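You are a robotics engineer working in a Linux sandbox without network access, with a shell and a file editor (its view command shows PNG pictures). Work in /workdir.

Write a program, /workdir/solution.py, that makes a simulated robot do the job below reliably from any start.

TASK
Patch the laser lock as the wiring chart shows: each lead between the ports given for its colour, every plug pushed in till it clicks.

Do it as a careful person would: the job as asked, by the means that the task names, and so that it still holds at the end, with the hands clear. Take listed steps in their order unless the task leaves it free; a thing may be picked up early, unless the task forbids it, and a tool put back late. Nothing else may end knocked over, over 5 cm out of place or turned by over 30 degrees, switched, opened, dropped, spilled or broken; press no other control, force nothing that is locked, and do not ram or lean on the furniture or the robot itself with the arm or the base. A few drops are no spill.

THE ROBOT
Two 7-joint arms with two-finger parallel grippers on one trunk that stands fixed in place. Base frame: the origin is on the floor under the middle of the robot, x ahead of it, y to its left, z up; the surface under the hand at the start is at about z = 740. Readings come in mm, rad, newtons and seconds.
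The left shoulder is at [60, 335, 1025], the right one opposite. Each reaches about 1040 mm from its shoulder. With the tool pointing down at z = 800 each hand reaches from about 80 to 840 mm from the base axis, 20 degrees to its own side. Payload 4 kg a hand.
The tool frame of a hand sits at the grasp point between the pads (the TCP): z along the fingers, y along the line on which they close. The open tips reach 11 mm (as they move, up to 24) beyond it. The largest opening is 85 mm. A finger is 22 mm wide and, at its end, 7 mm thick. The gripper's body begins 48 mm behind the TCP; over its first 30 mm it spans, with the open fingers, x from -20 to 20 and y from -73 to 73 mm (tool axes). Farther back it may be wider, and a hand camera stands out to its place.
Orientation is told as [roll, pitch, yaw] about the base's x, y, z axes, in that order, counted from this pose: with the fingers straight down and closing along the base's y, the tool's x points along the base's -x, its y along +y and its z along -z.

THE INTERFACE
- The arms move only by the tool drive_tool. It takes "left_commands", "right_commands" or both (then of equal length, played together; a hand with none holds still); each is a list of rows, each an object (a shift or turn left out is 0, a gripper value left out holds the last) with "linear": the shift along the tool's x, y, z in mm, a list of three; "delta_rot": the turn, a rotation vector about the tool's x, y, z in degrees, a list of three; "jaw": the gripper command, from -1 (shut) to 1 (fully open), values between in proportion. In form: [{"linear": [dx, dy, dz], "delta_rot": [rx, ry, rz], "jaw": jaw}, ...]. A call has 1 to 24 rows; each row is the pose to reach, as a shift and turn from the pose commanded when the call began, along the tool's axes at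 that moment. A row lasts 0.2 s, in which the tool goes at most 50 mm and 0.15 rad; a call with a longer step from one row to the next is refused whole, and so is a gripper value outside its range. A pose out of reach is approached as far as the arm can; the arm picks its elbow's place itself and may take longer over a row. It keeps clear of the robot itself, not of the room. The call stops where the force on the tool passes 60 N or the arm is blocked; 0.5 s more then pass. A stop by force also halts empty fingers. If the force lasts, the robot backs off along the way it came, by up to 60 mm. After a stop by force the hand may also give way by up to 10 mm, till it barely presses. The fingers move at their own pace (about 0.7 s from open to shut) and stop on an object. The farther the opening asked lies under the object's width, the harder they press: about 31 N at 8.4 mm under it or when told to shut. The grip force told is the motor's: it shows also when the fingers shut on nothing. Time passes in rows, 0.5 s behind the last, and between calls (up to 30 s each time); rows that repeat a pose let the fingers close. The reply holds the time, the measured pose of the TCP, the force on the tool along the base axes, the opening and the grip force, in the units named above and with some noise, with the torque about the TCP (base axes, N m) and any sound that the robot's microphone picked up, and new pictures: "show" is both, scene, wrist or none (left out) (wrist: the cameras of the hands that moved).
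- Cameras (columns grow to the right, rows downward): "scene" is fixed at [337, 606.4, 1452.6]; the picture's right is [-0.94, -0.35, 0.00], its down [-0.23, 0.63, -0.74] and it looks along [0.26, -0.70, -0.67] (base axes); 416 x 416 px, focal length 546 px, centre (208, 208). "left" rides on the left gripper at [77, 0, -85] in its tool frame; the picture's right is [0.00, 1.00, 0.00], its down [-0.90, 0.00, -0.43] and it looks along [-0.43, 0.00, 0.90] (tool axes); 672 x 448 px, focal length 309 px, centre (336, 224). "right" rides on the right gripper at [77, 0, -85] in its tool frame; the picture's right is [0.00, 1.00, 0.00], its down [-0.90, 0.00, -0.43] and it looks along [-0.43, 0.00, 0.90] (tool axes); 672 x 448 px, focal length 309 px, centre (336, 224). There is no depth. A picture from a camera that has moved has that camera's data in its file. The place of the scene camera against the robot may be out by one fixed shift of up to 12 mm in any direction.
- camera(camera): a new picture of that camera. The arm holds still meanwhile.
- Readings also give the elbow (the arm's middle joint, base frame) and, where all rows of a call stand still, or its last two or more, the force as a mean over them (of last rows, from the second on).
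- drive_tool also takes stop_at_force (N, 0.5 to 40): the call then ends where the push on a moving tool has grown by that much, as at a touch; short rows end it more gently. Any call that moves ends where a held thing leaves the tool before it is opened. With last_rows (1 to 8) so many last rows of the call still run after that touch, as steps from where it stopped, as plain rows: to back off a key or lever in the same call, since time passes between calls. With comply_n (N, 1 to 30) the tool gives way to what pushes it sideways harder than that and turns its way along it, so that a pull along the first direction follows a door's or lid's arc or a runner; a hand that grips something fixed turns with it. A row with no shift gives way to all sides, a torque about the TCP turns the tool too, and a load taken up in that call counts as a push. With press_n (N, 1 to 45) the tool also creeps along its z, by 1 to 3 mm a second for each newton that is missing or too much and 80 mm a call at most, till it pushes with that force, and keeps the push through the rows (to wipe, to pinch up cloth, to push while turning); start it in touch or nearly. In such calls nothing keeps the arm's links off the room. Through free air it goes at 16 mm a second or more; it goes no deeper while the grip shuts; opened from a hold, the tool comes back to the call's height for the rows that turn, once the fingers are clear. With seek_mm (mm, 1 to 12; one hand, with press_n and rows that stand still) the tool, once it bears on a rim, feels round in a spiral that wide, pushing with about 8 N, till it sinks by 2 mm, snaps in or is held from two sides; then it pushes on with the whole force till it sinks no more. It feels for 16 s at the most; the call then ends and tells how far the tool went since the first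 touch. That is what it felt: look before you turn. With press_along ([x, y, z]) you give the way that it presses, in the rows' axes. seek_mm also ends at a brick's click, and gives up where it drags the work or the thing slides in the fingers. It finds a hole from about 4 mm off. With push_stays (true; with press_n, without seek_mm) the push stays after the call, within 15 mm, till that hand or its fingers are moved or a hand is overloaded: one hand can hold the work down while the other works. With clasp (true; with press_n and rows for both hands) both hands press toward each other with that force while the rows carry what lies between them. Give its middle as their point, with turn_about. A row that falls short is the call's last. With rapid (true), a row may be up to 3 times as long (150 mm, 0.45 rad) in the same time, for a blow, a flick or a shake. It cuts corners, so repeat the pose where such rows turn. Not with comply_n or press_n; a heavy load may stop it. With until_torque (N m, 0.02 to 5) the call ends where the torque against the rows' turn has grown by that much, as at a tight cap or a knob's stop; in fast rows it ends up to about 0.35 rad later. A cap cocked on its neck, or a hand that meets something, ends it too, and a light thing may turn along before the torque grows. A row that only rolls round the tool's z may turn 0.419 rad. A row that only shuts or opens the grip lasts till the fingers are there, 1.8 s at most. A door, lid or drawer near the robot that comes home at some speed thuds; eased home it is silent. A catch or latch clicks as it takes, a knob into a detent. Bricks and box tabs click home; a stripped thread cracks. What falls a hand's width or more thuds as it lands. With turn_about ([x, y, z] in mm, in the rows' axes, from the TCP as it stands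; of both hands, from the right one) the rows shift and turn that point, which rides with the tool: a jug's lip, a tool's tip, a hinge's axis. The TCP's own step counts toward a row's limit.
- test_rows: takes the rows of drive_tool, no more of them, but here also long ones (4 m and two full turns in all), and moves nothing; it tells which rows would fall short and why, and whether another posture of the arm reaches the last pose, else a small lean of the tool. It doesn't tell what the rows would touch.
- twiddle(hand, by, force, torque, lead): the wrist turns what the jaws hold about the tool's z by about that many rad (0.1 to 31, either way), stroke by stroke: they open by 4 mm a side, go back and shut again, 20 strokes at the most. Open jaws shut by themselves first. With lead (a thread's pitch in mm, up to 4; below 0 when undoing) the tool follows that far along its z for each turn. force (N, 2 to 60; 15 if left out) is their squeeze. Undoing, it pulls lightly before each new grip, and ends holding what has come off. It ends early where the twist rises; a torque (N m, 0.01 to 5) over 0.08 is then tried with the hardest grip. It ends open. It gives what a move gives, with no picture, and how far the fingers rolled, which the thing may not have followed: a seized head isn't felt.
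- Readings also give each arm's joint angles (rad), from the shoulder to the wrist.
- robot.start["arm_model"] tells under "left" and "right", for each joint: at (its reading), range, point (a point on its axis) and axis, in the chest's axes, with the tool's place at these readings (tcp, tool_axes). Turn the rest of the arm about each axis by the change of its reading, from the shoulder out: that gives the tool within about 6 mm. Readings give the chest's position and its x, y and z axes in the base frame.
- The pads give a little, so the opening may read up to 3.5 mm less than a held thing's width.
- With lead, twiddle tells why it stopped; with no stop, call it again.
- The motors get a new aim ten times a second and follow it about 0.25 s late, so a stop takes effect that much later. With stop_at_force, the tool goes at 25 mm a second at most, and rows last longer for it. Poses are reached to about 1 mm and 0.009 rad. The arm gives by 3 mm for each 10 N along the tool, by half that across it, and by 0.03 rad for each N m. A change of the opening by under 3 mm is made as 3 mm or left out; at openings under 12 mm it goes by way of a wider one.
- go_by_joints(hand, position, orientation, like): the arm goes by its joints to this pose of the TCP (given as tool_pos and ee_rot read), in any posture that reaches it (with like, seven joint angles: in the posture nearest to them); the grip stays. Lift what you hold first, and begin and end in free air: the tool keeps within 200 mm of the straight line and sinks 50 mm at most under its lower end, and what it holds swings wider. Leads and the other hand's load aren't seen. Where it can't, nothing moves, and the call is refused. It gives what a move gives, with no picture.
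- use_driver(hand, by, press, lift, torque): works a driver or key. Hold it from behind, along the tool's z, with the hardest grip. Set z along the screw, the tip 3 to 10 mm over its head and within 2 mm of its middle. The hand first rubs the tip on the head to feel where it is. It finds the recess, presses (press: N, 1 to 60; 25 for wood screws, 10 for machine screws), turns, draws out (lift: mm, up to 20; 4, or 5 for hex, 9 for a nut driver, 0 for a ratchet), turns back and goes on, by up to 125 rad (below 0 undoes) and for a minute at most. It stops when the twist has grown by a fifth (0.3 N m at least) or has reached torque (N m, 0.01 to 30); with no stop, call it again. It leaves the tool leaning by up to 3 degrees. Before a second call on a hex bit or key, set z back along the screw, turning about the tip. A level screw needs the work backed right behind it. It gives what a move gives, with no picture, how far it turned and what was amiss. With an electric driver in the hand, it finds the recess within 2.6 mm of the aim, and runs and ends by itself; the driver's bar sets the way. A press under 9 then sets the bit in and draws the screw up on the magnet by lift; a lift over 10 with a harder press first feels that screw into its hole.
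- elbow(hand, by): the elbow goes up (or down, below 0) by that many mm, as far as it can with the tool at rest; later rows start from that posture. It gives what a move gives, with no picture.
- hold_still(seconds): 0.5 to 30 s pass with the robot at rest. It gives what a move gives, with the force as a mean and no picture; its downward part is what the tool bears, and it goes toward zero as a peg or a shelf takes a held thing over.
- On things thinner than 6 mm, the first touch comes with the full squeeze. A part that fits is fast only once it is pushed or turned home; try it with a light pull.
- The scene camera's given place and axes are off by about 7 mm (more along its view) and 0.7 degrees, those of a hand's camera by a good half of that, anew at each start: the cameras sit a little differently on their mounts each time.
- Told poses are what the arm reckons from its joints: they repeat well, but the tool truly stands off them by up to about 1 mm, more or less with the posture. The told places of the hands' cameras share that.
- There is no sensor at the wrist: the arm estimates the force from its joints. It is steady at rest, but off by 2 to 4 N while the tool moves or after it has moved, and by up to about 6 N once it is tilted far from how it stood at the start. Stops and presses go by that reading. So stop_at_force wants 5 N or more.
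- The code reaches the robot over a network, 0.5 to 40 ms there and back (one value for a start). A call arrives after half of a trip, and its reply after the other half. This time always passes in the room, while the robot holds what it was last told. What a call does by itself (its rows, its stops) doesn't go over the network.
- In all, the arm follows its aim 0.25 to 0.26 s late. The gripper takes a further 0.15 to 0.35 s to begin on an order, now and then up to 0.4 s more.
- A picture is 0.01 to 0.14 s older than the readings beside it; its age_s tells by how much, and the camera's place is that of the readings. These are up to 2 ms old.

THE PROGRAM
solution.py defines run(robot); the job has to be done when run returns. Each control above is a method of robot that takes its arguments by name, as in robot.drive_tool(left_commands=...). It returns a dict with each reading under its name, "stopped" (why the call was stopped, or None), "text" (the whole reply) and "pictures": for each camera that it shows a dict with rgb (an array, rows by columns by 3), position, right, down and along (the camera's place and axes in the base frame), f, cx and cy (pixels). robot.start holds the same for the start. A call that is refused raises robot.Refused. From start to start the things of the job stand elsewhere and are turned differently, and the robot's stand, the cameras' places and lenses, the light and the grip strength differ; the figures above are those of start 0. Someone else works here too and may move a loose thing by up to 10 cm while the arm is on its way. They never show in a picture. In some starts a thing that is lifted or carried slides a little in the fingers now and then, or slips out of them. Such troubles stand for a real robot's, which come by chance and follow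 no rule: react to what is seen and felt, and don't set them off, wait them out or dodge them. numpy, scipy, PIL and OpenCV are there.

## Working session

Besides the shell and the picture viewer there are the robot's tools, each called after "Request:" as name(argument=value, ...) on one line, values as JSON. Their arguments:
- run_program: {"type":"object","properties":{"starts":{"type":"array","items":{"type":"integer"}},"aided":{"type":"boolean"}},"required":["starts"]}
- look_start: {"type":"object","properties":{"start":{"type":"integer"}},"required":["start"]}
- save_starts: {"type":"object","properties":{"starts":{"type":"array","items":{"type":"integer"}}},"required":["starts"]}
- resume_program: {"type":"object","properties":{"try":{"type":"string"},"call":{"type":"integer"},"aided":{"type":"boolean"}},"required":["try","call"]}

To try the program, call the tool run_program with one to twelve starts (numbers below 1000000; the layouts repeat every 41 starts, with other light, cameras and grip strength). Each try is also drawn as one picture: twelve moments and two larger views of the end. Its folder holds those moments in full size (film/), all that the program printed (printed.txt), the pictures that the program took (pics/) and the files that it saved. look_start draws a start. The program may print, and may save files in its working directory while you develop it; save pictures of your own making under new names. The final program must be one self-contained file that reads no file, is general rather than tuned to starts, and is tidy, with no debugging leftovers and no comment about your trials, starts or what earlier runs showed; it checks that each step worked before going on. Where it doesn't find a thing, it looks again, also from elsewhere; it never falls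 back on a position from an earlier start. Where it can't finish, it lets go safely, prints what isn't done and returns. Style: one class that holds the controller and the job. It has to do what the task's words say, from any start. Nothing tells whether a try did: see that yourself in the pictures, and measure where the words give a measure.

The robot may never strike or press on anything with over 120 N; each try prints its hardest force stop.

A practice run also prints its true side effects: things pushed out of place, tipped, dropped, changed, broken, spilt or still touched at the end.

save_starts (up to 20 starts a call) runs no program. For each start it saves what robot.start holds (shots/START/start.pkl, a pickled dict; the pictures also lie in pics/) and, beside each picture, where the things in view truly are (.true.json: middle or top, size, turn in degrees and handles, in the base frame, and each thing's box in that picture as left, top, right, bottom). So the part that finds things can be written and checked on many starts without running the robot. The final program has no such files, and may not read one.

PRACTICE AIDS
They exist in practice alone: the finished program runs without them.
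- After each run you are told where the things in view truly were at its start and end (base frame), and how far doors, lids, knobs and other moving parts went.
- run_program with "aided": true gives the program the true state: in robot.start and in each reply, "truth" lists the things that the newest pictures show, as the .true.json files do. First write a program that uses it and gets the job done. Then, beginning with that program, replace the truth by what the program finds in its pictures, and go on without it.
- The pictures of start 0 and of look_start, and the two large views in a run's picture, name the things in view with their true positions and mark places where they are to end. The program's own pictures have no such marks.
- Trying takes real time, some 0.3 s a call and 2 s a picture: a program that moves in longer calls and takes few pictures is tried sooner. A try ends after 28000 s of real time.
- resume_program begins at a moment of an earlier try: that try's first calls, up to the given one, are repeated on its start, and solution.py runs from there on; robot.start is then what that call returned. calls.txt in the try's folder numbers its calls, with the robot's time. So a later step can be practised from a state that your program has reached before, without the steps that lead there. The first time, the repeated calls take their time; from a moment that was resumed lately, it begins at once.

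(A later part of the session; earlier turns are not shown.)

```bash
cd /workdir && wc -l src/main.py && sed -n 1,420p src/main.py
```

```text
1014 src/main.py
"""Patch the laser lock as its wiring chart shows.

Each hand calibrates its camera on the row of ports.  Then, plug by plug, a hand finds a loose plug,
takes it by its boot, measures how it sits in the fingers and pushes it into its port till it clicks.
Lengths are in mm, angles in degrees, places in the robot's base frame unless said otherwise.
"""
from types import SimpleNamespace

import cv2
import numpy as np
from PIL import Image, ImageDraw, ImageFont
from scipy.ndimage import map_coordinates
from scipy.optimize import least_squares
from scipy.spatial.transform import Rotation

TABLE = 740.0
UP = np.array([0.0, 0.0, 1.0])
COLOURS = ("red", "green", "blue", "yellow")

# The lock: its ports from left to right, and its solid parts as (front, back, |side| from, |side| to, height).
PORT_NAMES = ("RAMP SYNC", "RAMP OUT", "DETECTOR OUT", "SERVO ERROR", "SERVO SWEEP",
              "SERVO FAST", "SERVO SLOW", "CURRENT MOD", "PIEZO IN", "PIEZO MON")
PORT_PITCH, PORT_HEIGHT, HOLE_RADIUS = 46.0, 42.0, 3.0
LOCK_PARTS = ((3, 160, -238, 238, 100), (3, 10, -253, 253, 100), (-26, 5, 236, 251, 90), (-26, 5, -251, -236, 90))

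# The chart leans back behind the lock; it is looked for in a plane so far behind the ports and so high.
CHART_DISTANCE, CHART_HEIGHT, CHART_LEAN = 270.0, 158.0, 28.0

# A plug, measured along its axis from its middle; sections are (from, radius, to, radius, coloured).
PLUG_RADIUS, PLUG_REAR, BOOT_REAR, BOOT_FRONT, KNURL_FRONT, PIN_TIP = 6.5, -21.0, -12.7, 4.0, 16.0, 24.0
PLUG_SECTIONS = ((-45, 2.0, PLUG_REAR, 2.0, True), (PLUG_REAR, 3.55, BOOT_REAR, 3.55, True),
                 (BOOT_REAR, 5.1, -11.2, 6.45, True), (-11.2, 6.45, BOOT_FRONT, 6.45, True),
                 (BOOT_FRONT, PLUG_RADIUS, KNURL_FRONT, PLUG_RADIUS, False))

# The robot.  Gripper layers are (tool z, half size in x, half size in y) at the working opening.
SIDE = {"left": 1, "right": -1}
TOOL_DOWN = np.diag([-1.0, 1.0, -1.0])
FULL_OPENING, OPENING, FINGER_TIP, PAD_HALF = 85.0, 23.0, 24.0, 11.0
GRIPPER_LAYERS = ((24, 11, 19), (10, 11, 20), (-2, 11, 26), (-14, 13, 27), (-28, 20, 43), (-48, 20, 55),
                  (-69, 20, 66), (-80, 38, 66), (-110, 45, 60))
FINGER_OUTLINE = np.array([(19, 9, -55), (11, 9, 26), (12, 21, 26), (14, 30, -2), (19, 50, -25), (19, 72, -55)], float)
ELBOW_OUT = [-0.8, 0.8, -1.6, 1.7, 0.8, 1.5, 2.2]
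TRAVEL_HEIGHT, CARRY_HEIGHT = TABLE + 150, TABLE + 78
GRIP_TILT, GRIP_PLACE, HARDEST_PUSH = 10.0, -6.0, 45.0
BEHIND_BOOT = BOOT_REAR - KNURL_FRONT - PAD_HALF

# Where loose plugs are looked for from, as (distance before the ports, offset to the left).
LOOKOUTS = ((60, 0), (170, 0), (40, 200), (40, -200), (-30, 330), (-30, -330), (160, 250), (160, -250))
ROUNDS = 26
STRIPS = np.arange(-36.0, 37.0)
UNDER_FINGERS = np.abs(STRIPS) < 20


class Setback(Exception):
    """A step did not work out; the job goes on from a fresh look."""


# ---------------------------------------------------------------------------------------- geometry

def frame(yaw, pitch=0.0):
    """Axes (ahead, left, up) of something that heads along yaw with its nose up by pitch."""
    return Rotation.from_euler("ZY", [yaw, -pitch], degrees=True).as_matrix()


def tool_frame(yaw=0.0, tilt=0.0):
    """Axes of a tool that points down, leans ahead by tilt and has its camera behind."""
    return frame(yaw, tilt) @ TOOL_DOWN


def heading(axes):
    return float(np.degrees(np.arctan2(axes[1, 0], axes[0, 0])))


def elevation(axes):
    return float(np.degrees(np.arcsin(axes[2, 0])))


def turn_between(axes, other):
    """The rotation vector, in the first axes, that turns them into the other ones."""
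    return Rotation.from_matrix(axes.T @ other).as_rotvec(degrees=True)


def port_places(panel):
    """The ten ports of a panel (x, y, z, yaw), from left to right."""
    return panel[:3] + np.outer(PORT_PITCH * (4.5 - np.arange(10)), frame(panel[3])[:, 1])


def gripper_hull():
    """Points all round the gripper and its camera, in the tool's frame."""
    line = np.linspace(-1, 1, 13)
    square = np.array([p for k in line for p in ((k, -1), (k, 1), (-1, k), (1, k))])
    depths, half_x, half_y = np.array(GRIPPER_LAYERS[::-1], float).T
    rings = [np.c_[square * [np.interp(z, depths, half_x), np.interp(z, depths, half_y)], np.full(len(square), z)]
             for z in np.arange(FINGER_TIP, depths[0], -6.0)]
    return np.vstack(rings + [np.c_[square * [22, 25] + [77, 0], np.full(len(square), -72.0)]])


GRIPPER_HULL = gripper_hull()


# ---------------------------------------------------------------------------------------- cameras

def mounted(view, mount):
    """The view with its camera's place corrected by a shift and a turn."""
    view.origin = view.told_origin + view.told_axes @ mount[:3]
    view.axes = view.told_axes @ Rotation.from_rotvec(mount[3:]).as_matrix()
    return view


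def project(view, points):
    local = (points - view.origin) @ view.axes
    return local[..., :2] / np.maximum(local[..., 2:], 1.0) * view.f + view.centre


def on_plane(view, pixels, point, normal):
    """Where the rays through these pixels meet a plane."""
    flat = (pixels - view.centre) / view.f
    rays = np.concatenate([flat, np.ones_like(flat[..., :1])], -1) @ view.axes.T
    return view.origin + rays * ((point - view.origin) @ normal / (rays @ normal))[..., None]


def sample(image, pixels, outside=0.0):
    return map_coordinates(image, [pixels[..., 1], pixels[..., 0]], order=1, cval=outside)


def colour_maps(rgb):
    """The strength of each lead colour in every pixel, the masks of where it is pure, and the mask of metal."""
    r, g, b = np.moveaxis(cv2.GaussianBlur(rgb.astype(np.float32), (0, 0), 0.6), 2, 0)
    peak = np.maximum(np.maximum(r, g), b) + 6
    strength = {"red": r - np.maximum(g, b), "green": g - np.maximum(r, b),
                "blue": b - np.maximum(r, g), "yellow": np.minimum(r, g) - b}
    # Yellow bleaches in highlights, so less is asked of bright pixels.
    least = {"red": 0.42 * peak, "green": 0.33 * peak - 2, "blue": 0.22 * peak,
             "yellow": np.interp(peak, (0, 185, 235), (0, 78, 48))}
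    masks = {c: (strength[c] > least[c]).astype(np.float32) for c in COLOURS}
    tint = peak - 6 - np.minimum(np.minimum(r, g), b)
    return strength, masks, ((g - r < 0.08 * peak) & (tint < 0.36 * peak)).astype(np.float32)


def make_view(picture, mount):
    u, _, vt = np.linalg.svd(np.stack([picture["right"], picture["down"], picture["along"]], 1))
    view = SimpleNamespace(rgb=picture["rgb"], f=picture["f"], centre=np.array([picture["cx"], picture["cy"]], float),
                           told_origin=np.array(picture["position"], float), told_axes=u @ vt)
    view.strength, masks, view.metal = colour_maps(view.rgb)
    # Where a cord of another colour lies across a plug, the plug is taken to go on under it.
    bridge = cv2.getStructuringElement(cv2.MORPH_ELLIPSE, (int(9 * view.f / max(view.told_origin[2] - TABLE, 100)) | 1,) * 2)
    view.foreign = {c: cv2.dilate(np.maximum.reduce([masks[k] for k in COLOURS if k != c]), np.ones((3, 3))) for c in COLOURS}
    view.masks = {c: np.maximum(masks[c], view.foreign[c] * cv2.morphologyEx(masks[c], cv2.MORPH_CLOSE, bridge))
                  for c in COLOURS}
    view.spots = dark_spots(view.rgb)
    view.sight = np.ones(view.rgb.shape[:2], np.float32)
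    return mounted(view, mount)


def hide(view, corners):
    """Mark what lies behind the convex body with these corners as out of sight."""
    pixels = np.clip(project(view, corners), -30000, 30000).astype(np.int32)
    cv2.fillConvexPoly(view.sight, cv2.convexHull(pixels), 0)


# ---------------------------------------------------------------------------------------- ports

def dark_spots(rgb):
    """Centres and areas of the small, round, dark blobs of a picture."""
    grey = cv2.GaussianBlur(cv2.cvtColor(rgb, cv2.COLOR_RGB2GRAY).astype(np.float32), (0, 0), 0.6)
    found = []
    for level in (8, 12, 17, 23, 30, 38, 47, 57, 68):
        _, _, stats, centres = cv2.connectedComponentsWithStats((grey < level).astype(np.uint8))
        w, h, area = stats[1:, 2:].T
        keep = (area >= 4) & (area < 400) & (area > 0.55 * w * h) & (w < 2.8 * h) & (h < 2.8 * w)
        found += [(*c, a) for c, a in zip(centres[1:][keep], area[keep])]
    found, spots = np.array(found).reshape(-1, 3), []
    while len(found):
        near = np.linalg.norm(found[:, :2] - found[0, :2], axis=1) < 1.5
        spots.append(found[near].mean(0))
        found = found[~near]
    return np.array(spots).reshape(-1, 3)


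def hole_sized(view, places):
    """Which of the view's spots have the size of a port's hole, were they at these places."""
    sight = places - view.origin
    depth = np.maximum(sight @ view.axes[:, 2], 1.0)
    expected = np.pi * (HOLE_RADIUS * view.f) ** 2 * np.abs(sight[..., 0]) / depth ** 3
    return (view.spots[:, 2] > 0.25 * expected) & (view.spots[:, 2] < 2.0 * expected)


def match_holes(view, panel, gate):
    """The ports whose holes show within gate mm of where they are expected, and their pixels."""
    ports, pixels = [], []
    for port, place in enumerate(port_places(panel)):
        spots = view.spots[hole_sized(view, place), :2]
        miss = np.linalg.norm(spots - project(view, place), axis=1) * np.linalg.norm(place - view.origin) / view.f
        if len(spots) and miss.min() < gate:
            ports.append(port)
            pixels.append(spots[miss.argmin()])
    return ports, np.array(pixels).reshape(-1, 2)


def plugs_shown(view, panel, plugged):
    """How many of the plugged ports (a port's plug's colour for each) show a boot of their colour."""
    boots = project(view, port_places(panel) - (KNURL_FRONT - GRIP_PLACE) * frame(panel[3])[:, 0])
    return sum(sample(view.masks[colour], boots)[port] > 0.5 for port, colour in plugged.items())


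def find_port_row(view, height, plugged):
    """The panel whose ports show in the view at this height, both end holes among them, or None."""
    places = on_plane(view, view.spots[:, :2], height * UP, UP)
    places = places[hole_sized(view, places) & (places[:, 0] > view.origin[0])]
    best, best_score = None, 7.0
    for left in places:
        for right in places:
            span = left - right
            stretch = abs(np.linalg.norm(span) / (9 * PORT_PITCH) - 1)
            if stretch < 0.06 and span[1] > 2 * abs(span[0]):
                panel = np.r_[(left + right) / 2, np.degrees(np.arctan2(-span[0], span[1]))]
                ends = np.linspace(left, right, len(PORT_NAMES))
                miss = np.linalg.norm(ends[:, None] - places, axis=2).min(1)
                score = sum(miss < 4) + plugs_shown(view, panel, plugged) - 0.01 * np.minimum(miss, 4).sum()
                if score > best_score:
                    best, best_score = panel, score
    return best


def adjust(views, panel, mount):
    """Fit the panel's pose and the camera's mount to the holes in several views; also tells how many fitted."""
    state = np.r_[panel, mount]
    doubt = np.array([3.0, 3.0, 4.0, 0.008, 0.008, 0.008])
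    for gate in (12.0, 5.0, 2.0):
        matches = [match_holes(mounted(view, state[4:]), state[:4], gate) for view in views]

        def residuals(x):
            errors = [(project(mounted(view, x[4:]), port_places(x)[ports]) - pixels).ravel() / 0.5
                      for view, (ports, pixels) in zip(views, matches)]
            return np.concatenate(errors + [x[4:] / doubt, [x[2] - TABLE - PORT_HEIGHT]])

        state = least_squares(residuals, state, loss="soft_l1", x_scale=np.r_[1, 1, 1, 0.2, doubt / 3]).x
    return state[:4], state[4:], [len(ports) for ports, _ in matches]


# ---------------------------------------------------------------------------------------- chart

def lettering(name):
    """A picture of a name in bold capitals, dark on light, with a margin."""
    image = Image.new("L", (700, 120))
    ImageDraw.Draw(image).text((30, 20), name, 255, ImageFont.load_default(60), stroke_width=1.5)
    left, top, right, bottom = image.getbbox()
    return 1 - np.asarray(image.crop((left - 10, top - 8, right + 10, bottom + 8)), np.float32) / 255


def flat_chart(view, panel):
    """The picture of the chart's plane as seen square on, one pixel to the mm."""
    middle = np.r_[panel[:2], TABLE + CHART_HEIGHT] + CHART_DISTANCE * frame(panel[3])[:, 0]
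    _, left, up = frame(panel[3], -CHART_LEAN).T
    across, down = np.meshgrid(np.arange(-450.0, 450.0), np.arange(-220.0, 180.0))
    pixels = project(view, middle - across[..., None] * left - down[..., None] * up)
    return cv2.remap(view.rgb, pixels.astype(np.float32), None, cv2.INTER_CUBIC)


def find_tag(mask):
    """The middle, size and slant of the largest lying rectangle in a colour's mask, or None."""
    solid = cv2.morphologyEx(mask, cv2.MORPH_CLOSE, np.ones((9, 9))).astype(np.uint8)
    tags = []
    for outline in cv2.findContours(solid, cv2.RETR_EXTERNAL, cv2.CHAIN_APPROX_NONE)[0]:
        middle, (w, h), slant = cv2.minAreaRect(outline)
        if w < h:
            w, h, slant = h, w, slant - 90
        slant = (slant + 90) % 180 - 90
        if 55 < w < 130 and 20 < h < 55 and abs(slant) < 15 and cv2.contourArea(outline) > 0.7 * w * h:
            tags.append((middle, w, h, slant))
    return max(tags, key=lambda tag: tag[1] * tag[2], default=None)


def name_scores(flat, tag, side):
    """How well each port's name matches what stands to the left (-1) or right (1) of a tag."""
    middle, w, h, slant = tag
    grey = cv2.cvtColor(flat, cv2.COLOR_RGB2GRAY).astype(np.float32)
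    level = cv2.warpAffine(grey, cv2.getRotationMatrix2D(middle, slant, 1), grey.shape[::-1])
    strip = cv2.getRectSubPix(level, (200, 36), (middle[0] + side * (w / 2 + 100), middle[1]))
    strip = (strip / np.maximum(cv2.morphologyEx(strip, cv2.MORPH_CLOSE, np.ones((1, 17))), 1))[:, ::side].copy()
    scores = []
    for name in PORT_NAMES:
        word, fits = lettering(name)[:, ::side], [0.0]
        for width in range(90, 186, 2):
            height = round(width * word.shape[0] / word.shape[1])
            if 15 < height < 34:
                template = cv2.GaussianBlur(cv2.resize(word, (width, height), interpolation=cv2.INTER_AREA), (0, 0), 0.8)
                fits.append(cv2.matchTemplate(strip[:, :width + 14], template, cv2.TM_CCOEFF_NORMED).max())
        scores.append(max(fits))
    return scores


def read_wiring(view, panel):
    """The two ports that the chart names for each colour, or None if it can't be read with certainty."""
    flat = flat_chart(view, panel)
    masks = colour_maps(flat)[1]
    tags = [find_tag(masks[colour]) for colour in COLOURS]
    if not all(tags):
        return None
    scores = np.array([name_scores(flat, tag, side) for tag in tags for side in (-1, 1)])
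    ports = scores.argmax(1)
    second, best = np.sort(scores)[:, -2:].T
    if best.min() < 0.55 or (best - second).min() < 0.03 or len(set(ports)) < len(ports):
        return None
    return dict(zip(COLOURS, ports.reshape(-1, 2).tolist()))


# ---------------------------------------------------------------------------------------- plugs

def probes(along, across, radius):
    """Points (along, across, toward the camera) on the near side of a cylinder, or beside it."""
    return np.array([(t, v, np.sqrt(max(radius ** 2 - v * v, 0.0))) for t in along for v in across])


PROBES = {"boot": probes((-10, -6, -2, 1), (-4.3, 0, 4.3), PLUG_RADIUS),
          "relief": probes((-19, -16), (-1.5, 1.5), 3.5),
          "knurl": probes((7, 10, 13), (-3.5, 0, 3.5), PLUG_RADIUS),
          "flank": probes((-10, -4, 2), (-9.5, 9.5), 0),
          "neck": probes((-31, -28, -25), (-4.7, 4.7), 0)}


def likeness(view, colour, centres, directions):
    """How well plugs of this colour at these centres and directions would explain the view (up to 1)."""
    side = np.cross(directions, view.origin - centres)
    side /= np.linalg.norm(side, axis=-1, keepdims=True)
    basis = np.stack([np.broadcast_to(directions, side.shape), side, np.cross(side, directions)], -2)
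    pixels = {part: project(view, centres[..., None, :] + points @ basis) for part, points in PROBES.items()}
    own = {part: sample(view.masks[colour], uv, float(part == "neck")).mean(-1) for part, uv in pixels.items()}
    metal = sample(np.maximum(view.metal, 0.5 * view.foreign[colour]) * view.sight, pixels["knurl"]).mean(-1)
    return (0.5 * own["boot"] + 0.2 * own["relief"] + 0.3 * metal
            - 0.5 * own["knurl"] - 0.3 * own["flank"] - 0.6 * own["neck"])


def draw_plug(view, centre, axes, corner, size):
    """The share of each pixel in a window of the view that the plug's coloured parts cover."""
    fine = 4
    canvas = np.zeros((size[1] * fine, size[0] * fine), np.uint8)
    turns = np.linspace(0, 2 * np.pi, 20, endpoint=False)
    circle = np.outer(np.cos(turns), axes[:, 1]) + np.outer(np.sin(turns), axes[:, 2])
    abreast = (view.origin - centre) @ axes[:, 0]
    for t0, r0, t1, r1, coloured in sorted(PLUG_SECTIONS, key=lambda s: -max(s[0] - abreast, abreast - s[2])):
        rims = centre + np.r_[t0 * axes[:, 0] + r0 * circle, t1 * axes[:, 0] + r1 * circle]
        outline = np.round(((project(view, rims) - corner + 0.5) * fine - 0.5) * 16).astype(np.int32)
        cv2.fillConvexPoly(canvas, cv2.convexHull(outline), 255 * coloured, cv2.LINE_8, 4)
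    return cv2.resize(canvas, tuple(size), interpolation=cv2.INTER_AREA).astype(np.float32) / 255


def coverage(view, colour, corner, size):
    """The share of each pixel in a window of the view that has this colour."""
    middle = tuple(corner + (size - 1) / 2)
    mask = cv2.morphologyEx(cv2.getRectSubPix(view.masks[colour], tuple(size), middle), cv2.MORPH_CLOSE, np.ones((3, 3)))
    strength = cv2.getRectSubPix(view.strength[colour], tuple(size), middle)
    small, large = np.ones((3, 3), np.uint8), np.ones((5, 5), np.uint8)
    near = cv2.dilate(mask, small)
    outside = cv2.blur(strength * (1 - near), (7, 7)) / np.maximum(cv2.blur(1 - near, (7, 7)), 1e-3)
    share = (strength - outside) / np.maximum(cv2.dilate(strength * mask, large) - outside, 5.0)
    return np.maximum(np.clip(share, 0, 1) * near, cv2.erode(mask, large))


def fit_plug(views, plug, doubt):
    """Refine a plug on its outline in the views; doubt is (along, across, up, yaw, pitch)."""
    windows = []
    for view in views:
        rear, front = project(view, plug.centre + np.outer((-32, 14), plug.axes[:, 0]))
        margin = 14 * view.f / np.linalg.norm(plug.centre - view.origin)
        corner = np.floor(np.minimum(rear, front) - margin).astype(int)
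        size = np.clip(np.ceil(np.maximum(rear, front) + margin).astype(int) - corner, 8, 300)
        pixels = np.stack(np.meshgrid(*map(np.arange, size)), -1) + corner
        used = ((pixels - rear) @ (front - rear) > 0) * (1 - sample(view.foreign[plug.colour], pixels))
        windows.append((view, corner, size, coverage(view, plug.colour, corner, size), used.astype(np.float32)))

    def pose(x):
        return plug.centre + plug.axes @ x[:3], plug.axes @ frame(x[3], x[4])

    def misfit(x, blur):
        errors = [(draw_plug(view, *pose(x), corner, size) - seen) * used for view, corner, size, seen, used in windows]
        return np.concatenate([cv2.GaussianBlur(error, (0, 0), blur).ravel() for error in errors])

    x, weight = np.zeros(5), 1 / np.square(doubt)
    for blur in (3, 3, 3, 3, 2, 2, 1.5, 1, 1, 1, 1):
        slopes = np.array([(misfit(x + d, blur) - misfit(x - d, blur)) / (2 * d.sum())
                           for d in np.diag([0.4, 0.4, 0.4, 1.5, 1.5])], float)
        x -= np.linalg.solve(slopes @ slopes.T + np.diag(weight), slopes @ misfit(x, blur) + weight * x)
    centre, axes = pose(x)
    return make_plug(plug.colour, centre, axes, max(likeness(v, plug.colour, centre, axes[:, 0]) for v in views))


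def make_plug(colour, centre, axes, score=0.0):
    return SimpleNamespace(colour=colour, centre=centre, axes=axes, score=float(score))


def find_plugs(view, colour):
    """The plugs of this colour that lie on the table in the view, the clearest first."""
    mask = view.masks[colour] * view.sight
    rows, columns = np.nonzero(cv2.blur(mask, (5, 5)) > 0.6)
    places = on_plane(view, np.c_[columns, rows].astype(float), (TABLE + PLUG_RADIUS) * UP, UP)
    sight = places - view.origin
    places = places[(sight @ view.axes[:, 2] > 0) & (np.linalg.norm(sight, axis=1) < 600)]
    places = np.unique(np.round(places / [2, 2, 0.5]), axis=0) * [2, 2, 0.5]
    yaws = np.arange(-180.0, 180.0, 12.0)
    directions = np.array([frame(yaw)[:, 0] for yaw in yaws])
    places = places[sample(mask, project(view, places[:, None] + 3.5 * directions[::3])).mean(1) > 0.6]
    centres = places[:, None] + 5 * directions
    scores = likeness(view, colour, centres, directions)
    plugs = []
    for _ in range(4):
        if not scores.size or scores.max() < 0.55:
            break
        i, j = np.unravel_index(scores.argmax(), scores.shape)
        plug = fit_plug([view], make_plug(colour, centres[i, j], frame(yaws[j])), (5, 5, 0.7, 15, 2))
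        if plug.score > 0.66 and all(np.linalg.norm(plug.centre - p.centre) > 11 for p in plugs):
            plugs.append(plug)
        scores[np.linalg.norm(places - places[i], axis=1) < 11] = 0
        scores[np.linalg.norm(places - places[i] + 14 * directions[j], axis=1) < 8] = 0
    return sorted(plugs, key=lambda p: -p.score)


def clutter(view, colour, place, yaw, radius):
    """The share of each strip beside a place on a lead (at the offsets STRIPS) that other cords or plugs cover."""
    spots = np.array([[(t, v, 0) for t in np.arange(-15.0, 16.0, 2)] for v in STRIPS])
```

```bash
cd /workdir && sed -n 420,730p src/main.py
```

```text
    spots = np.array([[(t, v, 0) for t in np.arange(-15.0, 16.0, 2)] for v in STRIPS])
    pixels = project(view, np.r_[place[:2], TABLE + PLUG_RADIUS] + spots @ frame(yaw).T)
    beside = sample(np.maximum(view.masks[colour], view.metal) * view.sight, pixels) * (np.abs(spots[..., 1]) > radius + 2.5)
    return np.maximum(sample(view.foreign[colour] * view.sight, pixels), beside).mean(1)


def plug_clutter(view, plug):
    return clutter(view, plug.colour, plug.centre + GRIP_PLACE * plug.axes[:, 0], heading(plug.axes), PLUG_RADIUS)


def nose_covered(view, plug):
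    """Whether a cord of another colour lies across the plug's front, so that lifting the plug would scoop it up."""
    nose = np.array([(t, v, 0) for t in np.arange(BOOT_FRONT, PIN_TIP + 3) for v in (-4, 0, 4)])
    return sample(view.foreign[plug.colour], project(view, plug.centre + nose @ plug.axes.T)).mean() > 0.08


def trace_cord(view, plug):
    """Places along a plug's cord, 10 mm apart, each with the heading that leads back to the plug."""
    place, yaw, path = np.r_[(plug.centre + PLUG_REAR * plug.axes[:, 0])[:2], TABLE + 3], heading(plug.axes), []
    evidence = np.maximum(cv2.blur(view.masks[plug.colour], (3, 3)), 0.4 * view.foreign[plug.colour]) * view.sight
    turns = np.arange(-36.0, 37.0, 3)
    while len(path) < 14:
        ways = np.array([frame(yaw + turn)[:, 0] for turn in turns])
        fit = sample(evidence, project(view, place - ways[:, None] * np.arange(6.0, 19.0, 2)[:, None])).mean(1)
        best = np.argmax(fit - 0.002 * np.abs(turns))
        if fit[best] < 0.3:
            break
        place, yaw = place - 10 * ways[best], yaw + turns[best]
        path.append((place, yaw))
    return path


# ---------------------------------------------------------------------------------------- the job

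class Patcher:
    """Drives the two arms through the job."""

    def __init__(self, robot):
        self.robot = robot
        self.now = robot.start
        self.hand = None
        self.commanded = {}
        self.mounts = {hand: np.zeros(6) for hand in SIDE}
        self.panels = {}
        self.wiring = {}
        self.filled = set()
        self.tried = []
        self.prepared = False

    # ------------------------------------------------------------------ moving

    @property
    def tcp(self):
        return np.array(self.now[f"{self.hand}_tool_pos"], float)

    @property
    def tool(self):
        return Rotation.from_euler("xyz", self.now[f"{self.hand}_ee_rot"]).as_matrix() @ TOOL_DOWN

    @property
    def force(self):
        return np.array(self.now.get(f"{self.hand}_mean force", self.now[f"{self.hand}_contact_force"]), float)

    @property
    def width(self):
        return self.now[f"{self.hand}_width"]

    @property
    def panel(self):
        return self.panels[self.hand]

    def drive(self, shift=(0, 0, 0), turn=(0, 0, 0), opening=None, step=40.0, rest=0, **options):
        """Shift (base axes) and turn (tool axes) the working hand, then rest; False if it was stopped."""
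        tcp, tool = self.commanded[self.hand]
        linear, turn = tool.T @ shift, np.asarray(turn, float)
        count = int(max(1, min(np.ceil(np.linalg.norm(shift) / step), 24 - rest), np.ceil(np.linalg.norm(turn) / 8)))
        jaw = {} if opening is None else {"jaw": float(np.clip(2 * opening / FULL_OPENING - 1, -1, 1))}
        rows = [{"linear": (linear * share).tolist(), "delta_rot": (turn * share).tolist(), **jaw}
                for share in np.minimum(np.arange(1, count + rest + 1) / count, 1)]
        self.now = self.robot.drive_tool(**{f"{self.hand}_commands": rows}, **options)
        self.commanded[self.hand] = tcp + shift, tool @ Rotation.from_rotvec(turn, degrees=True).as_matrix()
        if self.now["stopped"]:
            self.trust_readings()
        return not self.now["stopped"]

    def trust_readings(self, share=1.0):
        """Draw the pose that is taken as commanded toward the measured one."""
        tcp, tool = self.commanded.get(self.hand, (self.tcp, self.tool))
        turn = Rotation.from_rotvec(share * turn_between(tool, self.tool), degrees=True)
        self.commanded[self.hand] = tcp + share * (self.tcp - tcp), tool @ turn.as_matrix()

    def move(self, tcp, tool=None, within=3.0, **options):
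        """Take the working hand to a pose in a straight line; False if it did not get there."""
        tool = self.commanded[self.hand][1] if tool is None else tool
        for _ in range(3):
            old_tcp, old_tool = self.commanded[self.hand]
            turn = turn_between(old_tool, tool)
            share = min(1.0, 150 / max(np.linalg.norm(turn), 1e-6))
            if not self.drive(share * (tcp - old_tcp), share * turn, **options):
                return False
            miss, twist = np.linalg.norm(tcp - self.tcp), np.linalg.norm(turn_between(self.tool, tool))
            arrived = miss < 3 and twist < 2
            self.trust_readings(0.3 if arrived else 1.0)
            if arrived and miss < within:
                break
        return arrived

    def reach(self, tcp, tool=None, **options):
        if not self.move(tcp, tool, **options):
            raise Setback("the hand did not get where it was sent")

    def set_opening(self, opening):
        self.drive(opening=opening, rest=2)

    def rise(self):
        """Lift the hand straight up till it is above everything on the table."""
        if self.tcp[2] < TRAVEL_HEIGHT - 5:
            self.move(np.r_[self.tcp[:2], TRAVEL_HEIGHT], step=25)

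    def travel(self, tcp, tool, opening=OPENING):
        """Take the empty hand to a pose above the table's things and let it settle there."""
        self.rise()
        self.reach(np.r_[tcp[:2], max(tcp[2], TRAVEL_HEIGHT)], tool, opening=opening, rest=2)
        if tcp[2] < TRAVEL_HEIGHT:
            self.reach(tcp, tool, step=25, rest=2)

    def park(self):
        """Take the working hand to its own side, high up and with the elbow out."""
        self.rise()
        place = [450.0, 400.0 * SIDE[self.hand], TABLE + 290]
        try:
            self.now = self.robot.go_by_joints(hand=self.hand, position=place, orientation=[0, 0, 0], like=ELBOW_OUT)
            self.trust_readings()
        except self.robot.Refused:
            self.move(np.array(place), tool_frame())

    def use(self, hand):
        if self.hand not in (None, hand):
            self.park()
        self.hand = hand

    # ------------------------------------------------------------------ looking

    def solids(self):
        """The lock's parts and the seated plugs, as boxes in the panel's frame that stand on the table."""
        sides = [PORT_PITCH * (4.5 - port) for port in self.filled]
        return np.array([*LOCK_PARTS, *((-41, 0, y - 7, y + 7, PORT_HEIGHT + 7) for y in sides)], float)

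    def look(self):
        """A picture from the working hand, with what the fingers and the lock hide marked as out of sight."""
        view = make_view(self.robot.camera(camera=self.hand)["pictures"][self.hand], self.mounts[self.hand])
        for side in (1, -1):
            finger = (FINGER_OUTLINE + [0, (self.width - OPENING) / 2, 0]) * [1, side, 1]
            hide(view, self.tcp + finger @ self.tool.T)
        if self.hand in self.panels:
            for index, (x0, x1, y0, y1, top) in enumerate(self.solids()):
                bottom = 0 if index < len(LOCK_PARTS) else PORT_HEIGHT - 7
                box = np.array([(x, y, z) for x in (x0, x1) for y in (y0, y1) for z in (bottom, top)])
                hide(view, np.r_[self.panel[:2], TABLE] + box @ frame(self.panel[3]).T)
        return view

    def before_panel(self, distance, y, height):
        """The place at this y of the base and this height that is so far in front of the ports."""
        x, middle, _, yaw = self.panel
        return np.array([x - distance - (y - middle) * np.tan(np.radians(yaw)), y, TABLE + height])

    def find_panel(self):
        """The panel as a single picture shows it, or None if its ports show from nowhere."""
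        height = self.panel[2] if self.prepared else TABLE + PORT_HEIGHT
        self.rise()
        for x, y, z in ((400, 0, 240), (420, -90, 220), (420, 90, 220), (470, 0, 200), (370, 0, 280)):
            if self.move(np.array([x, y, TABLE + z]), tool_frame(0, 35), opening=FULL_OPENING, rest=3):
                panel = find_port_row(self.look(), height, self.plugged)
                if panel is not None:
                    return panel
        return None

    def ports_shown(self, view):
        """How many ports show, open or plugged, where they are expected."""
        return len(match_holes(view, self.panel, 4.0)[0]) + plugs_shown(view, self.panel, self.plugged)

    def follow_panel(self):
        """Find the lock again, since it can slide or be moved; True if it has."""
        panel = self.find_panel()
        if panel is None or np.linalg.norm(port_places(panel) - port_places(self.panel), axis=1).max() < 3:
            return False
        shift = panel - self.panel
        self.panels = {hand: old + shift for hand, old in self.panels.items()}
        return True

    def calibrate(self, panel):
        """Measure the panel as the working hand finds it, and how that hand's camera sits on its mount."""
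        self.panels[self.hand] = panel
        y, views = np.clip(panel[1] + 60 * SIDE[self.hand], -80, 80), []
        for distance, height, yaw, tilt in ((110, 160, 0, 35), (70, 90, 28, 22), (70, 90, -28, 22),
                                            (60, 65, 0, GRIP_TILT), (40, 150, 0, 5)):
            if self.move(self.before_panel(distance, y, height), tool_frame(yaw, tilt), opening=FULL_OPENING, rest=4,
                         **({"stop_at_force": 15} if views else {})):
                views.append(self.look())
        panel, mount, counts = adjust(views, panel, np.zeros(6))
        if sum(count >= 3 for count in counts) < 4:
            raise Setback("the ports did not show well enough to measure them")
        self.panels[self.hand], self.mounts[self.hand] = panel, mount

    def read_chart(self):
        for distance, offset, height in ((30, 0, 260), (0, 60, 240), (0, -60, 240), (70, 0, 230), (-40, 0, 270)):
            place = self.before_panel(distance, np.clip(self.panel[1] + offset, -90, 90), height)
            self.move(place, tool_frame(0, 65), opening=FULL_OPENING, rest=3)
            self.wiring = read_wiring(self.look(), self.panel) or {}
            if self.wiring:
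                return
        raise Setback("the wiring chart could not be read")

    @property
    def wired(self):
        """The colour that the chart gives for each port."""
        return {port: colour for colour, pair in self.wiring.items() for port in pair}

    @property
    def plugged(self):
        return {port: self.wired[port] for port in self.filled}

    def open_ports(self, colour):
        return [port for port in self.wiring[colour] if port not in self.filled]

    def survey(self):
        """The loose plugs that are still wanted, looking from one place after another till a promising one shows."""
        plugs = []
        for distance, offset in LOOKOUTS:
            if offset:
                self.use("left" if offset > 0 else "right")
            try:
                self.travel(self.before_panel(distance, self.panel[1] + offset, 270), tool_frame())
            except Setback:
                continue
            view = self.look()
            if (distance, offset) == LOOKOUTS[0] and self.ports_shown(view) < 7 and self.follow_panel():
                raise Setback("the lock has moved")
            for colour in filter(self.open_ports, self.wiring):
                for plug in find_plugs(view, colour):
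                    if all(np.linalg.norm(p.centre - plug.centre) > 11 for p in plugs if p.colour == colour):
                        plug.clutter = plug_clutter(view, plug)[UNDER_FINGERS].mean()
                        plugs.append(plug)
            if any(plug.score > 0.75 and self.failures(plug) < 2 for plug in plugs):
                break
        return plugs

    # ------------------------------------------------------------------ planning

    def clearance(self, tcp, tool):
        """How far the gripper in this pose keeps from the lock and the seated plugs."""
        points = (tcp + GRIPPER_HULL @ tool.T - np.r_[self.panel[:2], TABLE]) @ frame(self.panel[3])
        boxes = self.solids()[:, None]
        gaps = np.stack([np.maximum(boxes[..., 0] - points[:, 0], points[:, 0] - boxes[..., 1]),
                         np.maximum(boxes[..., 2] - points[:, 1], points[:, 1] - boxes[..., 3]),
                         points[:, 2] - boxes[..., 4]])
        return float(np.linalg.norm(np.maximum(gaps, 0), axis=0).min())

    def grip_pose(self, plug):
        """The pose in which the pads stand either side of the boot, their tips just above the table."""
        yaw = heading(plug.axes)
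        tool = tool_frame(yaw, GRIP_TILT)
        tcp = plug.centre + GRIP_PLACE * frame(yaw)[:, 0] - tool @ [1.0, 0.0, 19.5]
        tcp[2] = TABLE + 0.6 - (tool @ [PAD_HALF, 0, FINGER_TIP])[2]
        return tcp, tool

    def failures(self, plug):
        """How many tries at a plug in this place have come to nothing."""
        return sum(p.colour == plug.colour and np.linalg.norm(p.centre - plug.centre) < 15 for p in self.tried)

    def burying(self, port, plugs):
        """How many of these loose plugs the cord that hangs from this port would come to lie on."""
        places = [(plug.centre - port_places(self.panel)[port]) @ frame(self.panel[3]) for plug in plugs]
        return sum(np.clip((25 - abs(y)) / 12, 0, 1) for x, y, _ in places if -190 < x < 0)

    def strain(self, hand, tcp, tool):
        """How awkward a pose is for an arm: 0 when it is easy, over 1 when it is about out of reach."""
        wrist = tcp - 250 * tool[:, 2] - np.array([60, 335 * SIDE[hand], 1025])
        stretch = np.linalg.norm(wrist)
        twist = SIDE[hand] * (np.degrees(np.arctan2(wrist[1], wrist[0])) - heading(tool @ TOOL_DOWN))
        return max(0.0, (290 - stretch) / 40, (stretch - 640) / 70, (twist - 20) / 35, (-twist - 130) / 40)

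    def choose(self, plugs):
        """The plug to take next, its port and the hand for it."""
        options = []
        places = port_places(self.panel)
        for plug in plugs:
            ports = sorted(self.open_ports(plug.colour))
            others = [p for p in plugs if p is not plug]
            partner = max((p for p in others if p.colour == plug.colour), key=lambda p: p.score, default=None)
            tcp, tool = self.grip_pose(plug)
            cost = (8 * plug.clutter + 8 * (1 - plug.score) + 2 * self.failures(plug) + 0.5 * len(ports)
                    + 6 * (self.clearance(tcp, tool) < 3))
            if partner is None or len(ports) == 1:
                port = min(ports, key=lambda k: np.linalg.norm(places[k] - plug.centre))
            else:
                # The left plug takes the left port, and goes first unless it would cross its partner.
                side = 1 if plug.centre[1] > partner.centre[1] else -1
                port = ports[0] if side > 0 else ports[1]
                cost += float(side * (places[port][1] - partner.centre[1]) < 30)
            cost += 5 * self.burying(port, others)
            for hand in SIDE:
                strain = max(self.strain(hand, tcp, tool),
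                             self.strain(hand, places[port] + [-32, 0, 20], tool_frame(0, GRIP_TILT)))
                options.append((cost + 6 * strain ** 2 + 0.4 * (hand != self.hand) - SIDE[hand] * plug.centre[1] / 300,
                                plug, port, hand))
        return min(options, key=lambda option: option[0])[1:]

    # ------------------------------------------------------------------ handling a plug

    def sight_plug(self, plug, tcp, tool):
```

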